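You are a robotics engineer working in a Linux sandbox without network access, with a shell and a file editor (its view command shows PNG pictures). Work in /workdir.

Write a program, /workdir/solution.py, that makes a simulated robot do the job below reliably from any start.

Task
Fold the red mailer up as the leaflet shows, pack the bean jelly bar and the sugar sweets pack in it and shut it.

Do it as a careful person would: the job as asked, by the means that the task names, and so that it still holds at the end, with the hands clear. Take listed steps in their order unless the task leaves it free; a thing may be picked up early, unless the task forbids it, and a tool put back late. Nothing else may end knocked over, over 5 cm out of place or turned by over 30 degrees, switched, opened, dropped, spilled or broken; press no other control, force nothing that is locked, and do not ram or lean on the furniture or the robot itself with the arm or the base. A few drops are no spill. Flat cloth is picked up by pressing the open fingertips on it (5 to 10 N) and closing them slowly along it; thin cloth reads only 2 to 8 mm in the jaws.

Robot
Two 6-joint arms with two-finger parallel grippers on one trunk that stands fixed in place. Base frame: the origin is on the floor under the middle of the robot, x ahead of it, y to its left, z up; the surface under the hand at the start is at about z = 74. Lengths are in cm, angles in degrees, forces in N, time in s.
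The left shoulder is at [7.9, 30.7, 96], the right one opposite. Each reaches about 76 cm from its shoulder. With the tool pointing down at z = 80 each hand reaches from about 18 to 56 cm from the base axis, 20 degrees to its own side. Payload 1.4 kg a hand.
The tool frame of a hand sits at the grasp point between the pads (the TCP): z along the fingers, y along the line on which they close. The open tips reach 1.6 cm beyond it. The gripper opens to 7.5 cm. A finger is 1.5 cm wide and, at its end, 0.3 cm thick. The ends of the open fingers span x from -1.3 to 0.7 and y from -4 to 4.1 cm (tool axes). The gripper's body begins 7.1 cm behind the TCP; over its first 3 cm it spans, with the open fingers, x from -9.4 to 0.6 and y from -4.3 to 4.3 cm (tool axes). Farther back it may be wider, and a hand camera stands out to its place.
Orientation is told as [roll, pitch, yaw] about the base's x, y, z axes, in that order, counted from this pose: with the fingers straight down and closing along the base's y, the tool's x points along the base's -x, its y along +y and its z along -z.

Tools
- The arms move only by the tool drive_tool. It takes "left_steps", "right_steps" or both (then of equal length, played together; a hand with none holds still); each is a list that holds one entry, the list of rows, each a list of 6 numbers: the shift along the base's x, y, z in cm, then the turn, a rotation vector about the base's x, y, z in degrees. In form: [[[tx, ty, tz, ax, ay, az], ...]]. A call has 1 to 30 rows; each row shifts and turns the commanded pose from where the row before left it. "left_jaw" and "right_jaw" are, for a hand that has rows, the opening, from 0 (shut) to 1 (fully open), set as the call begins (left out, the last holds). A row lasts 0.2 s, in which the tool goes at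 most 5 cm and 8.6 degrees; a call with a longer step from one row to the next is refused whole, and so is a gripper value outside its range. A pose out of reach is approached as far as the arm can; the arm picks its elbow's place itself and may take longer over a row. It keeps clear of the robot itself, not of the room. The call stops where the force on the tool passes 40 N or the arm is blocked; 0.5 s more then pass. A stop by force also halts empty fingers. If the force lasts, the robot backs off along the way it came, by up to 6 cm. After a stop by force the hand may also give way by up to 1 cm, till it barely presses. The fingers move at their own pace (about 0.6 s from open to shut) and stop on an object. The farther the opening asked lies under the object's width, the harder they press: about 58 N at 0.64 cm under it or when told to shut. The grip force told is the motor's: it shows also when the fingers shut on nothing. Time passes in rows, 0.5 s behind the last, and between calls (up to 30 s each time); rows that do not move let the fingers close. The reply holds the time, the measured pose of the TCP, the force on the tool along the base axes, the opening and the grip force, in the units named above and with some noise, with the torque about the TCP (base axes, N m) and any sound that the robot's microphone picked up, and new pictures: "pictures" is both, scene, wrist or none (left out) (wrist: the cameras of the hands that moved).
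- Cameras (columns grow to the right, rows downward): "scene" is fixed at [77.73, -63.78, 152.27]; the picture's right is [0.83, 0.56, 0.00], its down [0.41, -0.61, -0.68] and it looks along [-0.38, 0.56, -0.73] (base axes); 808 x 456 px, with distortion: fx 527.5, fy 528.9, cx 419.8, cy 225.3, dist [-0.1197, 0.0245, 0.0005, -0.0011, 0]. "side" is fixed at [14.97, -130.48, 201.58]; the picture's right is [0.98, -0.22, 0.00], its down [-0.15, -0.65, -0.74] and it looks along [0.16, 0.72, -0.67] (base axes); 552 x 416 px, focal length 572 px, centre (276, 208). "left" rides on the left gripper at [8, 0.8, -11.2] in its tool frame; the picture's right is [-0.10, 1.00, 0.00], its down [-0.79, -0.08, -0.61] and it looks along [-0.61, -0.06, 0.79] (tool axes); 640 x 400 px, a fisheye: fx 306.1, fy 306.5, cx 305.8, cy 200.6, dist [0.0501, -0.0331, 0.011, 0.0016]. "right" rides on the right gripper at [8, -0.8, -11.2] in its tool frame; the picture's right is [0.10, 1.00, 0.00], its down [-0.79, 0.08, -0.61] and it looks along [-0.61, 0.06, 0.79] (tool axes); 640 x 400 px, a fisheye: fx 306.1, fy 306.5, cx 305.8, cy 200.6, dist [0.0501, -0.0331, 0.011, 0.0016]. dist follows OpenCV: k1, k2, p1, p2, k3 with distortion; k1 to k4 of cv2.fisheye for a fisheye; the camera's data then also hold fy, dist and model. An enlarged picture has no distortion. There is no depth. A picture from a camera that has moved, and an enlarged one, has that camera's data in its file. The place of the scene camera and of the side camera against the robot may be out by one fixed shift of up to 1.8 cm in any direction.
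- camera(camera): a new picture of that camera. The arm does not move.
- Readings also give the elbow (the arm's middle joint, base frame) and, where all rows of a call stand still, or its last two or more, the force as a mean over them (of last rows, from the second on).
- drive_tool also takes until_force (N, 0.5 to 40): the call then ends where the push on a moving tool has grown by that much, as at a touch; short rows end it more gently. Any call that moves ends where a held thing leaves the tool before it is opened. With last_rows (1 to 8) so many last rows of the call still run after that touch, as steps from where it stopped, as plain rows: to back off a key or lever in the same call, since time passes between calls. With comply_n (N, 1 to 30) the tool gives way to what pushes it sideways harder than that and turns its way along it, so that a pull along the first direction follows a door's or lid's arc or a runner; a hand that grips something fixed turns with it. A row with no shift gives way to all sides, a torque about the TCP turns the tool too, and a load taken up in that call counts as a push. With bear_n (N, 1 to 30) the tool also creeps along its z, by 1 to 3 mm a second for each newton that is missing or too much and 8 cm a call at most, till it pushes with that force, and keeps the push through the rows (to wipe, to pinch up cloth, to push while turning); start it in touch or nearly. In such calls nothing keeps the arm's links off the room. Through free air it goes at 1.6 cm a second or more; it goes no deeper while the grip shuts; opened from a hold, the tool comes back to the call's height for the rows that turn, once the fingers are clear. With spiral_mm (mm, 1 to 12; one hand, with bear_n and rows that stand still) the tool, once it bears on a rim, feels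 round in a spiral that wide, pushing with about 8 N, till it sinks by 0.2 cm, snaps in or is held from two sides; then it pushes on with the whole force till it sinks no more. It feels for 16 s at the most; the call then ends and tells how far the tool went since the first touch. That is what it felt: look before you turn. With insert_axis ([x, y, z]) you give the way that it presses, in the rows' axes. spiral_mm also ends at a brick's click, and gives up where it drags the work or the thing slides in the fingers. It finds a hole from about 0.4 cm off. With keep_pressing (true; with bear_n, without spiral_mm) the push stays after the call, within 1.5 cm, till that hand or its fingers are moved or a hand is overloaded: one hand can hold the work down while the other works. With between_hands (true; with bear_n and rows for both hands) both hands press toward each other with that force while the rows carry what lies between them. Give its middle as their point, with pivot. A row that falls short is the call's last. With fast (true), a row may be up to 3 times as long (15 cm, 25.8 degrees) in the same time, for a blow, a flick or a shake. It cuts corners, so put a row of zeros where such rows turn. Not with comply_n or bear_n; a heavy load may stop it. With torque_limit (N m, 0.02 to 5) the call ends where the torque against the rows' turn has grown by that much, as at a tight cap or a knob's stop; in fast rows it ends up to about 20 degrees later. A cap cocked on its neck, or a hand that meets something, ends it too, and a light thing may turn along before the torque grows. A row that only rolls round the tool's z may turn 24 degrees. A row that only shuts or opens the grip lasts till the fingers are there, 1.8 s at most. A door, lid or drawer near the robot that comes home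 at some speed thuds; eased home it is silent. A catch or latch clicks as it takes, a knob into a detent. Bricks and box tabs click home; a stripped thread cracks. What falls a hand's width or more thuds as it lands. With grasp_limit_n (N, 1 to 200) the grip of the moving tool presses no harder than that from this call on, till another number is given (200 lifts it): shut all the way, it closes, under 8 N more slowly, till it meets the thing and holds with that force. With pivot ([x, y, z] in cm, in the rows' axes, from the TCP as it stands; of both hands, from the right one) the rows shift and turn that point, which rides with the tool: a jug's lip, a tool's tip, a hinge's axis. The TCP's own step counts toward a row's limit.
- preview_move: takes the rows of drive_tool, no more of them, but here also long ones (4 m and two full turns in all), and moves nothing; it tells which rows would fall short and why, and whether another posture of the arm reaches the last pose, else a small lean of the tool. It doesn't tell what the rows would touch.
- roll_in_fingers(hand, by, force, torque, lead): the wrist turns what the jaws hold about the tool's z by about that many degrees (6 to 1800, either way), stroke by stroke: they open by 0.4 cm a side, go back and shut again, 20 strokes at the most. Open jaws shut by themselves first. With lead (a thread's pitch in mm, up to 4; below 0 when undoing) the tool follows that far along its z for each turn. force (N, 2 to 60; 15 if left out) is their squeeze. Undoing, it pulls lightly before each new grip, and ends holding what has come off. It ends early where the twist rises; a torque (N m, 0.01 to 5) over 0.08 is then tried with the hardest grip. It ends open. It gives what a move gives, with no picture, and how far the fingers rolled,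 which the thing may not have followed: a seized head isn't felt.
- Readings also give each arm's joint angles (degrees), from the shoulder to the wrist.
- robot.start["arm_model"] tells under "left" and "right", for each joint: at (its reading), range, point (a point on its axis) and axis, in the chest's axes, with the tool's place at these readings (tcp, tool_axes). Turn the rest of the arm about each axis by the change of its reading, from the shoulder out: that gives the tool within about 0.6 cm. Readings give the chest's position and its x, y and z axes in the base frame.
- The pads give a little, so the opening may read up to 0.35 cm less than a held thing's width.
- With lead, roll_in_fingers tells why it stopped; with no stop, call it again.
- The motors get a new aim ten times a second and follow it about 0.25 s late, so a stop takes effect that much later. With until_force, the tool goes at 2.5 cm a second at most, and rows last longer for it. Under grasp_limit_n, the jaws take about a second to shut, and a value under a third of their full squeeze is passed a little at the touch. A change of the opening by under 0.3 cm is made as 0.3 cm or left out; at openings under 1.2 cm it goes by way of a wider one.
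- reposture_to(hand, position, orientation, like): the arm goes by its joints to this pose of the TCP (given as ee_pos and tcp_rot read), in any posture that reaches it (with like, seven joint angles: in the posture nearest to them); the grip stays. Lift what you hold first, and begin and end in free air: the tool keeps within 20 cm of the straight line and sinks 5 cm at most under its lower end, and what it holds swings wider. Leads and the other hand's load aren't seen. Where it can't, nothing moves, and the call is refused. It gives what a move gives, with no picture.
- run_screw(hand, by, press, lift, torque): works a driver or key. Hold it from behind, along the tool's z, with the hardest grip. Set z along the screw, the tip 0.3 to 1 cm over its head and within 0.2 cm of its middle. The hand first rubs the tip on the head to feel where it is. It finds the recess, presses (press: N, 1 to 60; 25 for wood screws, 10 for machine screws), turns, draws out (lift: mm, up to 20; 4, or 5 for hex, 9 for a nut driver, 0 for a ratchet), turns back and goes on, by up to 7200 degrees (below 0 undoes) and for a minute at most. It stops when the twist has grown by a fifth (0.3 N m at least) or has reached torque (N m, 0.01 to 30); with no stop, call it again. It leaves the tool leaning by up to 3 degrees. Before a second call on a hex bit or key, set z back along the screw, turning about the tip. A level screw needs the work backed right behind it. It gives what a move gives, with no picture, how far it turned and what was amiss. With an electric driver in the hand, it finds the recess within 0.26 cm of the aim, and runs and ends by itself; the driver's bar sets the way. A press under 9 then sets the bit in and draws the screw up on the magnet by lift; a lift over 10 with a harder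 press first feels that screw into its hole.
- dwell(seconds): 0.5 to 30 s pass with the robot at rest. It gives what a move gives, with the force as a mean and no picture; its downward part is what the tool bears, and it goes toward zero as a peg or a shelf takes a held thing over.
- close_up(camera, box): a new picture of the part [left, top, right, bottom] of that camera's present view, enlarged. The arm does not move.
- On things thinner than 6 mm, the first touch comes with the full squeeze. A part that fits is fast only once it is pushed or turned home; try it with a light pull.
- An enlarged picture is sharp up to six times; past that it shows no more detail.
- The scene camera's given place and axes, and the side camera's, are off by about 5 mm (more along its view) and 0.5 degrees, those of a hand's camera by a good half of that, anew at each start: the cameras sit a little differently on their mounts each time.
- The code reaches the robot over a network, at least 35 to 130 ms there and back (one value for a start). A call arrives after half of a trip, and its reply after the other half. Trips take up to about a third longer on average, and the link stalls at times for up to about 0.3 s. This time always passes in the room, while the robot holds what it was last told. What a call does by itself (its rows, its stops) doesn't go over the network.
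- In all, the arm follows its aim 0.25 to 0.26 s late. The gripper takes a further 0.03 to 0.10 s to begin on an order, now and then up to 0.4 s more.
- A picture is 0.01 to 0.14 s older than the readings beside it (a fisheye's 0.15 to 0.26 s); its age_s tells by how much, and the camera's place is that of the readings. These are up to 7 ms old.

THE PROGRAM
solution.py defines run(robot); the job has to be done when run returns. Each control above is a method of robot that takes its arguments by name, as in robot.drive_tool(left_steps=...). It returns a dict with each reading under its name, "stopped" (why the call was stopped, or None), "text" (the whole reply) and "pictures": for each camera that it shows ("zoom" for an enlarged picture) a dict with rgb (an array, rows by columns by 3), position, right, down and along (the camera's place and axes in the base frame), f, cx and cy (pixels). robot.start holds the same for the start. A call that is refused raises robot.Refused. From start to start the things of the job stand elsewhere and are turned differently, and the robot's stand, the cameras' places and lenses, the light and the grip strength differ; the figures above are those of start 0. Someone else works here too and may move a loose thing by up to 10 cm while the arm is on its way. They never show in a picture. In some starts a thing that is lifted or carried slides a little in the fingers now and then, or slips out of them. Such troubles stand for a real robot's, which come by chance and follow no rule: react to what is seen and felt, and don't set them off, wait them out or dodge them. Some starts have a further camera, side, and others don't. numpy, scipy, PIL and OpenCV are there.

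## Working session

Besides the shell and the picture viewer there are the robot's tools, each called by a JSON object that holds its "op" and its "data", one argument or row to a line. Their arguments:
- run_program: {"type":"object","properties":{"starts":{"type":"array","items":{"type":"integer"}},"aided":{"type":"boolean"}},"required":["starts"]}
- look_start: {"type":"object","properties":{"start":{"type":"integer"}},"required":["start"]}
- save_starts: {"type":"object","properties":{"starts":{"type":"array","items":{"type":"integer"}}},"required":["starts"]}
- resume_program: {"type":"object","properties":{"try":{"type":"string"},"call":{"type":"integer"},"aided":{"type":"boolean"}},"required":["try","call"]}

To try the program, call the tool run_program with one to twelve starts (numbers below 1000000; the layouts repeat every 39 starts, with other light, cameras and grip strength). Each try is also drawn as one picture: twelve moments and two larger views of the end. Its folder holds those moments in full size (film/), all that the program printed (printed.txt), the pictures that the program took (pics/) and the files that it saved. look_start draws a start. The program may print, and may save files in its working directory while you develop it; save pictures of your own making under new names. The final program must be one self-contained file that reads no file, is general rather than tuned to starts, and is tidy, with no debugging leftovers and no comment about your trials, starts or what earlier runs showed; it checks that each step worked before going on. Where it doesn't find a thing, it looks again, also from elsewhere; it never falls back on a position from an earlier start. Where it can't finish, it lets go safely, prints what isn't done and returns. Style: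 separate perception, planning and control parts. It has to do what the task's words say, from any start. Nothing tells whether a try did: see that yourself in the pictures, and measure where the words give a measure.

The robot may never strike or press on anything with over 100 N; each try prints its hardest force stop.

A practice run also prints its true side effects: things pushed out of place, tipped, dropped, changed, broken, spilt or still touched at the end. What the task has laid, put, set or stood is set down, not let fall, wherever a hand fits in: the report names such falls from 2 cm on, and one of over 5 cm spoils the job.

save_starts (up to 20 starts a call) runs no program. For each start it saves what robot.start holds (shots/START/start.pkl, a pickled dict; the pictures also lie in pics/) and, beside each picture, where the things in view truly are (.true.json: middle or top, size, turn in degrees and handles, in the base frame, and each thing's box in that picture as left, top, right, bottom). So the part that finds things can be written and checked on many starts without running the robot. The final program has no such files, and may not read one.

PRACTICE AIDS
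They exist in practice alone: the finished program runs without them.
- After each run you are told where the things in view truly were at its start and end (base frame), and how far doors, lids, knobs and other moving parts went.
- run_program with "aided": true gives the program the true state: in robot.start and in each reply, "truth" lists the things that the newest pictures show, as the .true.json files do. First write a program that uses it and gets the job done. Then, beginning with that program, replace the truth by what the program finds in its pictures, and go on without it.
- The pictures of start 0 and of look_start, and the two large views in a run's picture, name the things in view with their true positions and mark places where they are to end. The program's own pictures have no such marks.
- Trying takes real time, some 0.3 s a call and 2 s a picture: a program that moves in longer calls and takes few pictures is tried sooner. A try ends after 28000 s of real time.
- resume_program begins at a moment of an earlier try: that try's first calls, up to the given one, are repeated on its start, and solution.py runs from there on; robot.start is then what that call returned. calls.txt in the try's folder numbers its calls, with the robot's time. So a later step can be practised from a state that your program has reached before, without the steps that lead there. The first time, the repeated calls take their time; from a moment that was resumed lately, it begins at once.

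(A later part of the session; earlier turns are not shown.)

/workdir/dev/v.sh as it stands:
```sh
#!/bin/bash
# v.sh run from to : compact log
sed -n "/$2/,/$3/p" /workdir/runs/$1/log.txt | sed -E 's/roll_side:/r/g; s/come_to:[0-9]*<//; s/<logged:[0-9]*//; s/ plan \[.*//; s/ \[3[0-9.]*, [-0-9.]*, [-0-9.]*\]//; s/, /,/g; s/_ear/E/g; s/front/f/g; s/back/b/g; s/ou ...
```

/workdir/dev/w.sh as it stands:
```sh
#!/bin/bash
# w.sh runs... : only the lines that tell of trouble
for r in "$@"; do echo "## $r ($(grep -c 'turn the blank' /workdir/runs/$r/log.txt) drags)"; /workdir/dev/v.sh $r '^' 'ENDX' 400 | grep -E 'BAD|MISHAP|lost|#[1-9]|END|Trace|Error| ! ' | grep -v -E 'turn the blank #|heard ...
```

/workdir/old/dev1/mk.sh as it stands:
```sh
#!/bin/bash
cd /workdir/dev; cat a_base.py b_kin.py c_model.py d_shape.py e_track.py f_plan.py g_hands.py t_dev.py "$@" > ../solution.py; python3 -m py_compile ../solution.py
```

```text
truly, parts that move: red mailer left back ear turns from 90 (shut) to 0 (open) degrees: 0 at the start, 0 to 139.4 on the way, 89.6 at the end; red mailer left inner wall turns from 90 (shut) to 0 (open) degrees: 0 at the start, 0 to 109.3 on the way, 99.2 at the end; red mailer left wall top turns from 90 (shut) to 0 (open) degrees: 0 at the start, -0.3 to 98.2 on the way, 80.1 at the end; red mailer left outer wall turns from 90 (shut) to 0 (open) degrees: 0 at the start, -0.1 to 90.4 on the way, 89.6 at the end; red mailer left lid wing turns from 90 (shut) to 0 (open) degrees: 0 at the start, 0 to 158.3 on the way, 89.1 at the end; red mailer left front ear turns from 90 (shut) to 0 (open) degrees: -0 at the start, -26.3 to 147.5 on the way, 89.6 at the end; red mailer back wall turns from 90 (shut) to 0 (open) degrees: -0 at the start, -0 to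 131.1 on the way, 90.8 at the end; red mailer lid turns from 90 (shut) to 0 (open) degrees: -0 at the start, -3.9 to 91.3 on the way, 91.3 at the end
The mailer is folded, packed and shut.

start 19: the program ran to its end; ended at 1341 s after 753 calls; force stops 0; side effects: none; picture: runs/091_start19/film.png
truly, at the start (base frame, cm): red mailer middle [42.9, -1.6, 74.1], turned 63.0 degrees; bean jelly bar middle [28.8, 31.8, 74.9], turned 9.0 degrees; red mailer inside top [42.5, -1.4, 74.3], turned 63.0 degrees; sugar sweets pack middle [30.5, -48.5, 74.9], turned -51.0 degrees; red mailer left inner wall middle [33.4, -20.2, 74.1], turned to 0.0 degrees (shut 90.0, open 0.0); red mailer left wall top middle [34.9, -17.1, 74.1], turned to 0.0 degrees (shut 90.0, open 0.0); red mailer left outer wall middle [36.5, -14.0, 74.1], turned to 0.0 degrees (shut 90.0, open 0.0); red mailer left front ear middle [45.3, -18.0, 74.1], turned to -0.0 degrees (shut 90.0, open 0.0); red mailer left back ear middle [28.1, -9.2, 74.1], turned to 0.0 degrees (shut 90.0, open 0.0); red mailer lid middle [25.5, 7.3, 74.1], turned to 0.0 degrees (shut 90.0, open 0.0); red mailer back wall middle [34.1, 2.9, 74.1], turned to -0.0 degrees (shut 90.0, open 0.0); red mailer tuck flap middle [17.3, 11.5, 74.1], turned to -0.0 degrees (shut 90.0, open 0.0); red mailer left lid wing middle [19.9, -3.4, 74.1], turned to 0.0 degrees (shut 90.0, open 0.0); red mailer right lid wing middle [30.9, 18.1, 74.1], turned to 0.0 degrees (shut 90.0, open 0.0); red mailer right back ear middle [40.4, 14.8, 74.1], turned to 0.0 degrees (shut 90.0, open 0.0); red mailer front wall middle [51.6, -6.0, 74.1], turned to 0.0 degrees (shut 90.0, open 0.0)
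truly, at the end (base frame, cm): red mailer middle [39.8, -1.7, 74.1], turned -56.0 degrees; bean jelly bar middle [43.1, 0.6, 75.2], turned -57.0 degrees; red mailer inside top [40.1, -1.4, 74.3], turned -56.0 degrees; sugar sweets pack middle [38.0, -2.5, 75.2], turned 123.0 degrees; red mailer left wall top middle [33.8, 7.0, 80.4], turned to 91.5 degrees (shut 90.0, open 0.0); red mailer right wall top middle [45.7, -10.4, 80.4], turned to 92.4 degrees (shut 90.0, open 0.0); red mailer left outer wall middle [33.6, 7.3, 77.3], turned to 89.6 degrees (shut 90.0, open 0.0); red mailer left lid wing middle [34.3, 6.4, 77.9], turned to 89.1 degrees (shut 90.0, open 0.0); red mailer left inner wall middle [34.1, 6.7, 77.3], turned to 87.9 degrees (shut 90.0, open 0.0); red mailer right lid wing middle [45.3, -9.7, 77.9], turned to 89.0 degrees (shut 90.0, open 0.0); red mailer right outer wall middle [45.9, -10.6, 77.3], turned to 89.6 degrees (shut 90.0, open 0.0); red mailer front wall middle [34.2, -5.4, 77.3], turned to 89.3 degrees (shut 90.0, open 0.0); red mailer right inner wall middle [45.5, -10.0, 77.3], turned to 86.9 degrees (shut 90.0, open 0.0); red mailer tuck flap middle [34.5, -5.3, 77.2], turned to 88.2 degrees (shut 90.0, open 0.0); red mailer lid middle [39.8, -1.6, 80.2], turned to 91.3 degrees (shut 90.0, open 0.0); red mailer back wall middle [45.2, 2.1, 77.3], turned to 90.7 degrees (shut 90.0, open 0.0)
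truly, parts that move: red mailer left inner wall turns from 90 (shut) to 0 (open) degrees: 0 at the start, 0 to 109.5 on the way, 87.9 at the end; red mailer left wall top turns from 90 (shut) to 0 (open) degrees: 0 at the start, 0 to 99 on the way, 91.5 at the end; red mailer left outer wall turns from 90 (shut) to 0 (open) degrees: 0 at the start, -0.1 to 90.4 on the way, 89.6 at the end; red mailer left front ear turns from 90 (shut) to 0 (open) degrees: -0 at the start, -26.6 to 146.5 on the way, 89.6 at the end; red mailer left back ear turns from 90 (shut) to 0 (open) degrees: 0 at the start, 0 to 141.8 on the way, 89.6 at the end; red mailer lid turns from 90 (shut) to 0 (open) degrees: 0 at the start, -4 to 91.3 on the way, 91.3 at the end; red mailer back wall turns from 90 (shut) to 0 (open) degrees: -0 at the start, -0 to 130.8 on the way, 90.7 at the end; red mailer tuck flap turns from 90 (shut) to 0 (open) degrees: -0 at the start, -4.8 to 112.4 on the way, 88.2 at the end
The mailer is folded, packed and shut.

start 20: the program ran to its end; ended at 1323 s after 738 calls; force stops 0; side effects: none; picture: runs/091_start20/film.png
truly, at the start (base frame, cm): red mailer middle [37.8, -4.8, 74.1], turned -115.0 degrees; bean jelly bar middle [56.3, 29.6, 74.9], turned -80.0 degrees; red mailer inside top [38.1, -4.9, 74.3], turned -115.0 degrees; sugar sweets pack middle [61.9, -43.7, 74.9], turned -116.0 degrees; red mailer left front ear middle [34.6, 11.5, 74.1], turned to -0.0 degrees (shut 90.0, open 0.0); red mailer front wall middle [28.9, -0.7, 74.1], turned to 0.0 degrees (shut 90.0, open 0.0); red mailer left outer wall middle [43.6, 7.9, 74.1], turned to 0.0 degrees (shut 90.0, open 0.0); red mailer left wall top middle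 [45.1, 11.1, 74.1], turned to 0.0 degrees (shut 90.0, open 0.0); red mailer left inner wall middle [46.5, 14.2, 74.1], turned to 0.0 degrees (shut 90.0, open 0.0); red mailer left back ear middle [52.2, 3.4, 74.1], turned to 0.0 degrees (shut 90.0, open 0.0); red mailer back wall middle [46.7, -8.9, 74.1], turned to -0.0 degrees (shut 90.0, open 0.0); red mailer right front ear middle [23.4, -13.0, 74.1], turned to -0.0 degrees (shut 90.0, open 0.0); red mailer right outer wall middle [31.9, -17.5, 74.1], turned to 0.0 degrees (shut 90.0, open 0.0); red mailer right inner wall middle [29.1, -23.8, 74.1], turned to 0.0 degrees (shut 90.0, open 0.0); red mailer right wall top middle [30.5, -20.7, 74.1], turned to 0.0 degrees (shut 90.0, open 0.0); red mailer left lid wing middle [60.6, -2.0, 74.1], turned to 0.0 degrees (shut 90.0, open 0.0)
truly, at the end (base frame, cm): red mailer middle [40.1, -1.7, 74.1], turned -59.0 degrees; bean jelly bar middle [43.7, 0.0, 75.2], turned -60.0 degrees; red mailer inside top [40.5, -1.5, 74.3], turned -59.0 degrees; sugar sweets pack middle [38.0, -2.6, 75.2], turned 118.0 degrees; red mailer left wall top middle [34.7, 7.3, 80.5], turned to 87.4 degrees (shut 90.0, open 0.0); red mailer left back ear middle [37.8, 9.2, 77.1], turned to 89.6 degrees (shut 90.0, open 0.0); red mailer right wall top middle [45.6, -10.7, 80.5], turned to 87.6 degrees (shut 90.0, open 0.0); red mailer left outer wall middle [34.5, 7.6, 77.3], turned to 89.6 degrees (shut 90.0, open 0.0); red mailer left inner wall middle [34.9, 7.0, 77.4], turned to 91.9 degrees (shut 90.0, open 0.0); red mailer left lid wing middle [35.1, 6.6, 77.9], turned to 89.1 degrees (shut 90.0, open 0.0); red mailer right lid wing middle [45.1, -10.0, 77.9], turned to 89.1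 degrees (shut 90.0, open 0.0); red mailer right outer wall middle [45.7, -11.0, 77.3], turned to 89.6 degrees (shut 90.0, open 0.0); red mailer left front ear middle [31.6, 5.4, 77.2], turned to 89.6 degrees (shut 90.0, open 0.0); red mailer right inner wall middle [45.4, -10.4, 77.4], turned to 91.7 degrees (shut 90.0, open 0.0); red mailer front wall middle [34.4, -5.1, 77.3], turned to 89.2 degrees (shut 90.0, open 0.0); red mailer tuck flap middle [34.7, -5.0, 77.2], turned to 88.8 degrees (shut 90.0, open 0.0)
truly, parts that move: red mailer left front ear turns from 90 (shut) to 0 (open) degrees: -0 at the start, -24.3 to 151.4 on the way, 89.6 at the end; red mailer front wall turns from 90 (shut) to 0 (open) degrees: 0 at the start, 0 to 146.5 on the way, 89.2 at the end; red mailer left outer wall turns from 90 (shut) to 0 (open) degrees: 0 at the start, -0.1 to 90.4 on the way, 89.6 at the end; red mailer left wall top turns from 90 (shut) to 0 (open) degrees: 0 at the start, -0.3 to 98.6 on the way, 87.4 at the end; red mailer left inner wall turns from 90 (shut) to 0 (open) degrees: 0 at the start, 0 to 108.9 on the way, 91.9 at the end; red mailer left back ear turns from 90 (shut) to 0 (open) degrees: 0 at the start, 0 to 142.3 on the way, 89.6 at the end; red mailer back wall turns from 90 (shut) to 0 (open) degrees: -0 at the start, -0 to 129.2 on the way, 91.2 at the end; red mailer right front ear turns from 90 (shut) to 0 (open) degrees: -0 at the start, -24.3 to 155.8 on the way, 89.6 at the end
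The mailer is folded, packed and shut.

start 21: the program ran to its end; ended at 1389 s after 792 calls; force stops 0; side effects: none; picture: runs/091_start21/film.png
truly, at the start (base frame, cm): red mailer middle [42.8, -3.2, 74.1], turned -130.0 degrees; bean jelly bar middle [59.8, 28.8, 74.9], turned 160.0 degrees; red mailer inside top [43.1, -3.4, 74.3], turned -130.0 degrees; sugar sweets pack middle [51.5, -38.9, 74.9], turned 103.0 degrees; red mailer right inner wall middle [29.5, -19.3, 74.1], turned to 0.0 degrees (shut 90.0, open 0.0); red mailer right lid wing middle [50.3, -24.9, 74.1], turned to 0.0 degrees (shut 90.0, open 0.0); red mailer left front ear middle [44.0, 13.4, 74.1], turned to -0.0 degrees (shut 90.0, open 0.0); red mailer right back ear middle [41.7, -19.7, 74.1], turned to 0.0 degrees (shut 90.0, open 0.0); red mailer right wall top middle [31.7, -16.6, 74.1], turned to 0.0 degrees (shut 90.0, open 0.0)
truly, at the end (base frame, cm): red mailer middle [40.3, -1.7, 74.1], turned -55.0 degrees; bean jelly bar middle [43.2, 0.6, 75.2], turned 124.0 degrees; red mailer inside top [40.6, -1.5, 74.3], turned -55.0 degrees; sugar sweets pack middle [38.1, -2.8, 75.2], turned -60.0 degrees; red mailer left wall top middle [34.3, 6.9, 80.5], turned to 88.4 degrees (shut 90.0, open 0.0); red mailer right front ear middle [43.3, -12.4, 77.2], turned to 89.6 degrees (shut 90.0, open 0.0); red mailer right wall top middle [46.3, -10.3, 80.4], turned to 91.8 degrees (shut 90.0, open 0.0); red mailer left outer wall middle [34.1, 7.2, 77.3], turned to 89.6 degrees (shut 90.0, open 0.0); red mailer left inner wall middle [34.5, 6.6, 77.4], turned to 91.0 degrees (shut 90.0, open 0.0); red mailer left lid wing middle [34.9, 6.0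, 77.9], turned to 97.5 degrees (shut 90.0, open 0.0); red mailer front wall middle [34.8, -5.5, 77.3], turned to 89.3 degrees (shut 90.0, open 0.0); red mailer right lid wing middle [45.9, -9.7, 77.9], turned to 89.1 degrees (shut 90.0, open 0.0); red mailer tuck flap middle [35.1, -5.3, 77.2], turned to 88.5 degrees (shut 90.0, open 0.0); red mailer right outer wall middle [46.5, -10.6, 77.3], turned to 89.6 degrees (shut 90.0, open 0.0); red mailer right inner wall middle [46.1, -10.0, 77.3], turned to 87.6 degrees (shut 90.0, open 0.0); red mailer lid middle [40.4, -1.7, 80.2], turned to 91.1 degrees (shut 90.0, open 0.0)
truly, parts that move: red mailer right inner wall turns from 90 (shut) to 0 (open) degrees: 0 at the start, 0 to 109.9 on the way, 87.6 at the end; red mailer right lid wing turns from 90 (shut) to 0 (open) degrees: 0 at the start, 0 to 165.1 on the way, 89.1 at the end; red mailer left front ear turns from 90 (shut) to 0 (open) degrees: -0 at the start, -22.7 to 147.5 on the way, 89.6 at the end; red mailer right back ear turns from 90 (shut) to 0 (open) degrees: 0 at the start, 0 to 141 on the way, 89.6 at the end; red mailer right wall top turns from 90 (shut) to 0 (open) degrees: 0 at the start, 0 to 99.5 on the way, 91.8 at the end; red mailer front wall turns from 90 (shut) to 0 (open) degrees: 0 at the start, 0 to 146 on the way, 89.3 at the end; red mailer left inner wall turns from 90 (shut) to 0 (open) degrees: 0 at the start, 0 to 108.6 on the way, 91 at the end; red mailer left wall top turns from 90 (shut) to 0 (open) degrees: 0 at the start, -0.2 to 98.7 on the way, 88.4 at the end
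The mailer is folded, packed and shut.

start 22: the program ran to its end; ended at 1309 s after 738 calls; force stops 0; side effects: none; picture: runs/091_start22/film.png
truly, at the start (base frame, cm): red mailer middle [40.0, -3.9, 74.1], turned -64.0 degrees; bean jelly bar middle [57.0, 26.3, 74.9], turned -178.0 degrees; red mailer inside top [40.4, -3.7, 74.3], turned -64.0 degrees; sugar sweets pack middle [39.9, -37.0, 74.9], turned 118.0 degrees; red mailer front wall middle [31.2, -8.2, 74.1], turned to 0.0 degrees (shut 90.0, open 0.0); red mailer right front ear middle [37.3, -20.2, 74.1], turned to -0.0 degrees (shut 90.0, open 0.0); red mailer right outer wall middle [46.2, -16.4, 74.1], turned to 0.0 degrees (shut 90.0, open 0.0); red mailer right wall top middle [47.7, -19.6, 74.1], turned to 0.0 degrees (shut 90.0, open 0.0); red mailer left front ear middle [25.4, 4.0, 74.1], turned to -0.0 degrees (shut 90.0, open 0.0); red mailer right inner wall middle [49.2, -22.6, 74.1], turned to 0.0 degrees (shut 90.0, open 0.0); red mailer left outer wall middle [33.8, 8.7, 74.1], turned to 0.0 degrees (shut 90.0, open 0.0); red mailer back wall middle [48.8, 0.5, 74.1], turned to -0.0 degrees (shut 90.0, open 0.0); red mailer right back ear middle [54.6, -11.7, 74.1], turned to 0.0 degrees (shut 90.0, open 0.0); red mailer left wall top middle [32.3, 11.8, 74.1], turned to 0.0 degrees (shut 90.0, open 0.0); red mailer left inner wall middle [30.8, 14.9, 74.1], turned to 0.0 degrees (shut 90.0, open 0.0); red mailer left back ear middle [42.7, 12.5, 74.1], turned to 0.0 degrees (shut 90.0, open 0.0)
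truly, at the end (base frame, cm): red mailer middle [40.6, -1.6, 74.1], turned -59.0 degrees; bean jelly bar middle [44.0, 0.4, 75.2], turned 120.0 degrees; red mailer inside top [41.0, -1.4, 74.3], turned -59.0 degrees; sugar sweets pack middle [37.9, -2.2, 75.2], turned -63.0 degrees; red mailer left wall top middle [35.2, 7.4, 80.5], turned to 81.2 degrees (shut 90.0, open 0.0); red mailer right front ear middle [42.9, -12.6, 77.2], turned to 89.6 degrees (shut 90.0, open 0.0); red mailer right wall top middle [46.1, -10.7, 80.5], turned to 85.1 degrees (shut 90.0, open 0.0); red mailer left back ear middle [38.3, 9.2, 77.1], turned to 89.6 degrees (shut 90.0, open 0.0); red mailer left outer wall middle [35.1, 7.7, 77.3], turned to 89.6 degrees (shut 90.0, open 0.0); red mailer left inner wall middle [35.4, 7.0, 77.5], turned to 98.0 degrees (shut 90.0, open 0.0); red mailer left lid wing middle [35.6, 6.7, 77.9], turned to 89.1 degrees (shut 90.0, open 0.0); red mailer right outer wall middle [46.2, -11.0, 77.3], turned to 89.6 degrees (shut 90.0, open 0.0); red mailer right lid wing middle [45.6, -10.0, 77.9], turned to 89.1 degrees (shut 90.0, open 0.0); red mailer right inner wall middle [45.9, -10.3, 77.4], turned to 94.2 degrees (shut 90.0, open 0.0); red mailer left front ear middle [32.1, 5.5, 77.2], turned to 89.6 degrees (shut 90.0, open 0.0); red mailer front wall middle [34.9, -5.1, 77.3], turned to 89.3 degrees (shut 90.0, open 0.0)
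truly, parts that move: red mailer front wall turns from 90 (shut) to 0 (open) degrees: 0 at the start, -0.1 to 147.4 on the way, 89.3 at the end; red mailer right front ear turns from 90 (shut) to 0 (open) degrees: -0 at the start, -26.9 to 153.7 on the way, 89.6 at the end; red mailer right outer wall turns from 90 (shut) to 0 (open) degrees: 0 at the start, 0 to 90.4 on the way, 89.6 at the end; red mailer right wall top turns from 90 (shut) to 0 (open) degrees: 0 at the start, 0 to 99.6 on the way, 85.1 at the end; red mailer left front ear turns from 90 (shut) to 0 (open) degrees: -0 at the start, -26.9 to 148.9 on the way, 89.6 at the end; red mailer right inner wall turns from 90 (shut) to 0 (open) degrees: 0 at the start, -2.2 to 108.2 on the way, 94.2 at the end; red mailer left outer wall turns from 90 (shut) to 0 (open) degrees: 0 at the start, 0 to 90.4 on the way, 89.6 at the end; red mailer back wall turns from 90 (shut) to 0 (open) degrees: -0 at the start, -0 to 130.9 on the way, 90.8 at the end
The mailer is folded, packed and shut.

start 23: the program ran to its end; ended at 1426 s after 770 calls; force stops 0; side effects: none; picture: runs/091_start23/film.png
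truly, at the start (base frame, cm): red mailer middle [26.0, 14.7, 74.1], turned -105.0 degrees; bean jelly bar middle [46.5, 39.4, 74.9], turned -156.0 degrees; red mailer inside top [26.3, 14.6, 74.3], turned -105.0 degrees; sugar sweets pack middle [25.3, -37.3, 74.9], turned 164.0 degrees; red mailer left inner wall middle [31.4, 34.9, 74.1], turned to 0.0 degrees (shut 90.0, open 0.0); red mailer left wall top middle [30.5, 31.6, 74.1], turned to 0.0 degrees (shut 90.0, open 0.0); red mailer left front ear middle [20.1, 30.2, 74.1], turned to -0.0 degrees (shut 90.0, open 0.0); red mailer left outer wall middle [29.6, 28.2, 74.1], turned to 0.0 degrees (shut 90.0, open 0.0); red mailer right inner wall middle [20.5, -5.5, 74.1], turned to 0.0 degrees (shut 90.0, open 0.0); red mailer left back ear middle [38.8, 25.2, 74.1], turned to 0.0 degrees (shut 90.0, open 0.0); red mailer right wall top middle [21.4, -2.2, 74.1], turned to 0.0 degrees (shut 90.0, open 0.0); red mailer right back ear middle [31.8, -0.9, 74.1], turned to 0.0 degrees (shut 90.0, open 0.0); red mailer right lid wing middle [41.7, -2.1, 74.1], turned to 0.0 degrees (shut 90.0, open 0.0)
truly, at the end (base frame, cm): red mailer middle [40.7, -1.9, 74.1], turned -60.0 degrees; bean jelly bar middle [44.2, 0.0, 75.2], turned 119.0 degrees; red mailer inside top [41.1, -1.7, 74.3], turned -60.0 degrees; sugar sweets pack middle [38.2, -2.7, 75.2], turned -63.0 degrees; red mailer left wall top middle [35.4, 7.1, 80.5], turned to 81.1 degrees (shut 90.0, open 0.0); red mailer right wall top middle [46.1, -11.0, 80.4], turned to 91.0 degrees (shut 90.0, open 0.0); red mailer left outer wall middle [35.2, 7.4, 77.3], turned to 89.6 degrees (shut 90.0, open 0.0); red mailer left inner wall middle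 [35.6, 6.8, 77.5], turned to 98.2 degrees (shut 90.0, open 0.0); red mailer left lid wing middle [35.8, 6.5, 77.9], turned to 89.2 degrees (shut 90.0, open 0.0); red mailer right outer wall middle [46.2, -11.3, 77.3], turned to 89.6 degrees (shut 90.0, open 0.0); red mailer right lid wing middle [45.6, -10.2, 77.9], turned to 92.1 degrees (shut 90.0, open 0.0); red mailer right inner wall middle [45.9, -10.7, 77.3], turned to 88.3 degrees (shut 90.0, open 0.0); red mailer front wall middle [35.0, -5.3, 77.3], turned to 89.3 degrees (shut 90.0, open 0.0); red mailer tuck flap middle [35.3, -5.1, 77.2], turned to 88.0 degrees (shut 90.0, open 0.0); red mailer lid middle [40.8, -1.9, 80.2], turned to 91.5 degrees (shut 90.0, open 0.0); red mailer back wall middle [46.4, 1.4, 77.3], turned to 90.6 degrees (shut 90.0, open 0.0)
truly, parts that move: red mailer left inner wall turns from 90 (shut) to 0 (open) degrees: 0 at the start, 0 to 110.7 on the way, 98.2 at the end; red mailer left wall top turns from 90 (shut) to 0 (open) degrees: 0 at the start, 0 to 98.8 on the way, 81.1 at the end; red mailer left front ear turns from 90 (shut) to 0 (open) degrees: -0 at the start, -24.4 to 146.9 on the way, 89.6 at the end; red mailer left outer wall turns from 90 (shut) to 0 (open) degrees: 0 at the start, 0 to 90.4 on the way, 89.6 at the end; red mailer right inner wall turns from 90 (shut) to 0 (open) degrees: 0 at the start, -0.9 to 108.5 on the way, 88.3 at the end; red mailer left back ear turns from 90 (shut) to 0 (open) degrees: 0 at the start, 0 to 141.9 on the way, 89.6 at the end; red mailer right wall top turns from 90 (shut) to 0 (open) degrees: 0 at the start, -1.2 to 98.8 on the way, 91 at the end; red mailer right back ear turns from 90 (shut) to 0 (open) degrees: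 0 at the start, 0 to 142.1 on the way, 89.6 at the end
The mailer is folded, packed and shut.

start 24: the program ran to its end; ended at 1383 s after 806 calls; force stops 0; side effects: none; picture: runs/091_start24/film.png
truly, at the start (base frame, cm): red mailer middle [48.0, -14.9, 74.1], turned 91.0 degrees; bean jelly bar middle [45.0, 29.4, 74.9], turned -28.0 degrees; red mailer inside top [47.6, -14.9, 74.3], turned 91.0 degrees; sugar sweets pack middle [49.9, -47.2, 74.9], turned 41.0 degrees; red mailer left lid wing middle [28.7, -27.4, 74.1], turned to 0.0 degrees (shut 90.0, open 0.0); red mailer left back ear middle [38.7, -28.6, 74.1], turned to 0.0 degrees (shut 90.0, open 0.0); red mailer left inner wall middle [48.5, -35.8, 74.1], turned to 0.0 degrees (shut 90.0, open 0.0); red mailer left wall top middle [48.4, -32.4, 74.1], turned to 0.0 degrees (shut 90.0, open 0.0); red mailer left outer wall middle [48.4, -28.9, 74.1], turned to 0.0 degrees (shut 90.0, open 0.0)
truly, at the end (base frame, cm): red mailer middle [41.4, -1.7, 74.1], turned -56.0 degrees; bean jelly bar middle [44.9, 0.5, 75.2], turned -57.0 degrees; sugar sweets pack middle [39.4, -2.5, 75.2], turned 122.0 degrees; red mailer left wall top middle [35.6, 7.1, 80.5], turned to 80.2 degrees (shut 90.0, open 0.0); red mailer right front ear middle [44.2, -12.5, 77.2], turned to 89.6 degrees (shut 90.0, open 0.0); red mailer right wall top middle [47.3, -10.5, 80.5], turned to 90.2 degrees (shut 90.0, open 0.0); red mailer left outer wall middle [35.4, 7.3, 77.3], turned to 89.6 degrees (shut 90.0, open 0.0); red mailer left inner wall middle [35.8, 6.7, 77.5], turned to 99.1 degrees (shut 90.0, open 0.0); red mailer left lid wing middle [36.1, 6.4, 77.9], turned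 to 89.1 degrees (shut 90.0, open 0.0); red mailer front wall middle [35.9, -5.4, 77.3], turned to 89.1 degrees (shut 90.0, open 0.0); red mailer right outer wall middle [47.4, -10.8, 77.3], turned to 89.6 degrees (shut 90.0, open 0.0); red mailer right lid wing middle [46.8, -9.7, 77.9], turned to 91.5 degrees (shut 90.0, open 0.0); red mailer right inner wall middle [47.0, -10.2, 77.3], turned to 89.1 degrees (shut 90.0, open 0.0); red mailer tuck flap middle [36.1, -5.2, 77.2], turned to 88.0 degrees (shut 90.0, open 0.0); red mailer lid middle [41.5, -1.7, 80.2], turned to 91.5 degrees (shut 90.0, open 0.0); red mailer back wall middle [47.0, 2.0, 77.3], turned to 90.5 degrees (shut 90.0, open 0.0)
truly, parts that move: red mailer left lid wing turns from 90 (shut) to 0 (open) degrees: 0 at the start, -0.7 to 159.2 on the way, 89.1 at the end; red mailer left back ear turns from 90 (shut) to 0 (open) degrees: 0 at the start, 0 to 140.3 on the way, 89.6 at the end; red mailer left inner wall turns from 90 (shut) to 0 (open) degrees: 0 at the start, 0 to 109.6 on the way, 99.1 at the end; red mailer left wall top turns from 90 (shut) to 0 (open) degrees: 0 at the start, 0 to 98.7 on the way, 80.2 at the end; red mailer left outer wall turns from 90 (shut) to 0 (open) degrees: 0 at the start, 0 to 90.4 on the way, 89.6 at the end; red mailer right inner wall turns from 90 (shut) to 0 (open) degrees: 0 at the start, 0 to 109.6 on the way, 89.1 at the end; red mailer right wall top turns from 90 (shut) to 0 (open) degrees: 0 at the start, -0.2 to 98.7 on the way, 90.2 at the end; red mailer right back ear turns from 90 (shut) to 0 (open) degrees: 0 at the start, 0 to 144 on the way, 89.6 at the end
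The mailer is folded, packed and shut.
```

```bash
cd /workdir; ls runs | tail -20; dev/w.sh 091_start1 091_start14 091_start15 091_start16 091_start17 091_start18 091_start19 091_start20 091_start21 091_start22 091_start23 091_start24 2>&1 | cut -c1-220 | head -120
```

```text
084_start7
084_start8
085_start2
086_start2
087_start1
088_start2
089_start2
090_start2
091_start1
091_start14
091_start15
091_start16
091_start17
091_start18
091_start19
091_start20
091_start21
091_start22
091_start23
091_start24
## 091_start1 (4 drags)
END 721 calls 1282.4 s; real 1894 cpu 64
## 091_start14 (2 drags)
  [147] ! slack -2 right travel:1658<grip_card:1729
  [151] ! slack -1 right grip_card:1729<raise_f:1939
  [151] ! slack -1 right grip_card:1729<raise_f:1939
  [153] ! slack -1 right raise_f:1943<_hpersist:2462
END 694 calls 1271.1 s; real 1849 cpu 63
## 091_start15 (1 drags)
END 701 calls 1313.3 s; real 1897 cpu 61
## 091_start16 (2 drags)
    (lost) match=0.16
END 706 calls 1247.0 s; real 1802 cpu 63
## 091_start17 (3 drags)
  [148] ! slack -4 right travel:1658<grip_card:1729
  [152] ! slack -5 right grip_card:1729<raise_f:1939
  [152] ! slack -4 right grip_card:1729<raise_f:1939
  [156] ! slack -4 right raise_f:1943<_hpersist:2462
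== [323] raise the right side #1
END 725 calls 1350.6 s; real 1949 cpu 64
## 091_start18 (2 drags)
  [367] MISHAP the i wall does not go over double_side:2087<fold_side:2132
[381] _hpersist:2462<lock_side:2140 off [0.9,-0.2,-0.1] f=83? b=74? tuck=-1? fER=76(T91) bER=91(T86) rimR=46(T57) iR=14(T2) fEL=94(T88) BAD
== [381] lock the right side #1
[385] press:1724 off [0.8,-0.4,-0.1] f=83(T88) fER=76(T91) bER=87 oR=50 fEL=95(T88) BAD
[393] straighten:1989 off [0.8,-0.1,-0.0] f=82(T88) fER=76(T91) rimR=42(T57) iR=19(T2) fEL=95(T88) BAD
[405] grip_card:1729 off [0.8,-0.3,-0.0] f=92? rimR=41(T56) iR=20(T2) fEL=95(T88) BAD
[417] r2073 [40.0,1.2,2.4] off [0.8,-0.2,0.0] b=89 fER=76(T91) rimR=40(T56) iR=21(T2) BAD
END 755 calls 1357.4 s; real 2005 cpu 67
## 091_start19 (3 drags)
  [373] MISHAP the i wall does not go over double_side:2087<fold_side:2132
[387] _hpersist:2462<lock_side:2140 [40.6,1.2,3.1] off [0.7,-0.0,-0.3] b=73? lid=2? fER=80(T90) bER=86 oR=50 rimR=35(T50) iR=27(T6) fEL=93(T87) bEL=88(T84) rimL=3(T0) BAD
== [387] lock the right side #1
[398] straighten:1989 [40.5,1.3,3.1] off [0.6,0.1,-0.3] fER=80(T90) rimR=34(T50) iR=26(T6) BAD
[411] grip_card:1729 [40.6,0.8,2.8] off [0.7,-0.4,-0.7] rimR=33(T50) iR=27(T6) BAD
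[423] r2073 [40.3,1.5,3.5] b=87 fER=80(T90) rimR=33(T50) iR=27(T6) BAD
END 753 calls 1340.4 s; real 2007 cpu 69
## 091_start20 (3 drags)
[284] fold:1748<foldE:2000 off [0.7,-0.3,-0.1] fER=-1(T90) fEL=85(T90) bEL=88(T85) BAD
== [284] fold the right f ear in #1
[288] fold:1739 off [0.6,-0.1,-0.0] f=68(T76) fER=-1(T90) fEL=84(T90) bEL=88(T85) BAD
[344] lift_side:2018 f=76 fER=79(T93) fEL=86(T90) bEL=89(T85) BAD
[356] lift_side:2027 fER=78(T93) bER=88(T84) rimR=14 fEL=87(T90) bEL=89(T85) BAD
[369] lift_side:2041 f=79(T76) fER=77(T93) bER=88(T84) oR=52 fEL=87(T90) bEL=90(T85) BAD
[373] straighten:1989 f=76 fER=72(T93) bER=89(T84) fEL=87(T90) bEL=91(T85) BAD
[381] straighten:1989 f=87 fER=73(T93) bER=90(T84) oR=55(T50) fEL=87(T90) bEL=91(T85) BAD
[406] r2073 [40.1,-0.3,0.2] b=90 lid=3 tuck=-5 fER=73(T93) bER=91(T88) iR=3 fEL=87(T90) bEL=90(T85) BAD
END 738 calls 1322.3 s; real 1910 cpu 66
## 091_start21 (7 drags)
  [72] ! right hand out of reach,approached as far as the arm can: row 4 (row 4: the arm would meet the robot's body; short by 0.4 cm and 1.0 degrees) drag:1874
  [74] ! right hand out of reach,approached as far as the arm can: row 8 (row 8: the arm would meet the robot's body; short by 0.9 cm and 1.0 degrees) drag:1876
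    (lost) match=0.06
  [83] ! right hand out of reach,approached as far as the arm can: row 1 (row 1: the arm would meet the robot's body; short by 0.9 cm and 6.0 degrees) drag:1866
  [83] MISHAP out of reach drag:1866<_hpersist:2462
  [89] ! right hand out of reach,approached as far as the arm can: row 1 (row 1: the arm would meet the robot's body; short by 1.3 cm and 2.0 degrees) b_off:1708<_hpersist:2462
  [89] MISHAP out of reach b_off:1708<_hpersist:2462<line_up:1886
  [663] ! slack -0 left leave:1689<release:1695<free_hands:1699
  [665] ! slack -10 right travel:1658<grip_card:1729
  [665] MISHAP out of reach travel:1658<grip_card:1729
== [669] bend the left wing #1
END 792 calls 1388.3 s; real 2077 cpu 67
## 091_start22 (3 drags)
== [443] raise the left side #1
END 738 calls 1308.8 s; real 1886 cpu 67
## 091_start23 (4 drags)
  [506] ! left hand out of reach,approached as far as the arm can: row 1 (row 1: the arm can't take that pose from this posture; short by 0.0 cm and 3.0 degrees) seat_tabs:2099<fold_side:2133
== [521] lock the left side #1
    (lost) match=0.69 mis=0.28
END 770 calls 1425.1 s; real 2142 cpu 71
## 091_start24 (6 drags)
    (lost) match=0.8 mis=0.3
  [553] MISHAP the mailer is not seen lay_in:2166<_hpersist:2462
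== [562] lay the bean jelly bar in #1
  [566] MISHAP a finger stands on the bean jelly bar take:1819<lay_in:2164
== [575] lay the bean jelly bar in #2
  [579] MISHAP a finger stands on the bean jelly bar take:1819<lay_in:2164
== [589] lay the bean jelly bar in #3
    (lost) match=0.82 mis=0.29
END 806 calls 1382.3 s; real 2046 cpu 85
```

```bash
cd /workdir/dev; cat mk.sh; wc -l *.py; for f in a_base b_kin c_model d_shape e_track f_plan g_hands h_eyes i_job; do cmp $f.py ../bak/091/$f.py 2>/dev/null || cmp $f.py bak/091/$f.py; done
```

```text
#!/bin/bash
# mk.sh [final | "python lines"]
cd /workdir/dev; F="a_base.py b_kin.py c_model.py d_shape.py e_track.py f_plan.py g_hands.py h_eyes.py i_job.py"
if [ "$1" = final ]; then cat $F > ../solution.py; else cat $F z_hook.py > ../solution.py; echo "$1" >> ../solution.py; fi
python3 -m py_compile ../solution.py
   154 a_base.py
    81 b_kin.py
    99 c_model.py
    99 d_shape.py
   378 e_track.py
   510 f_plan.py
   223 g_hands.py
    67 h_eyes.py
   710 i_job.py
    31 lib.py
    12 mont.py
     3 sub.py
   186 z_hook.py
  2553 total
```

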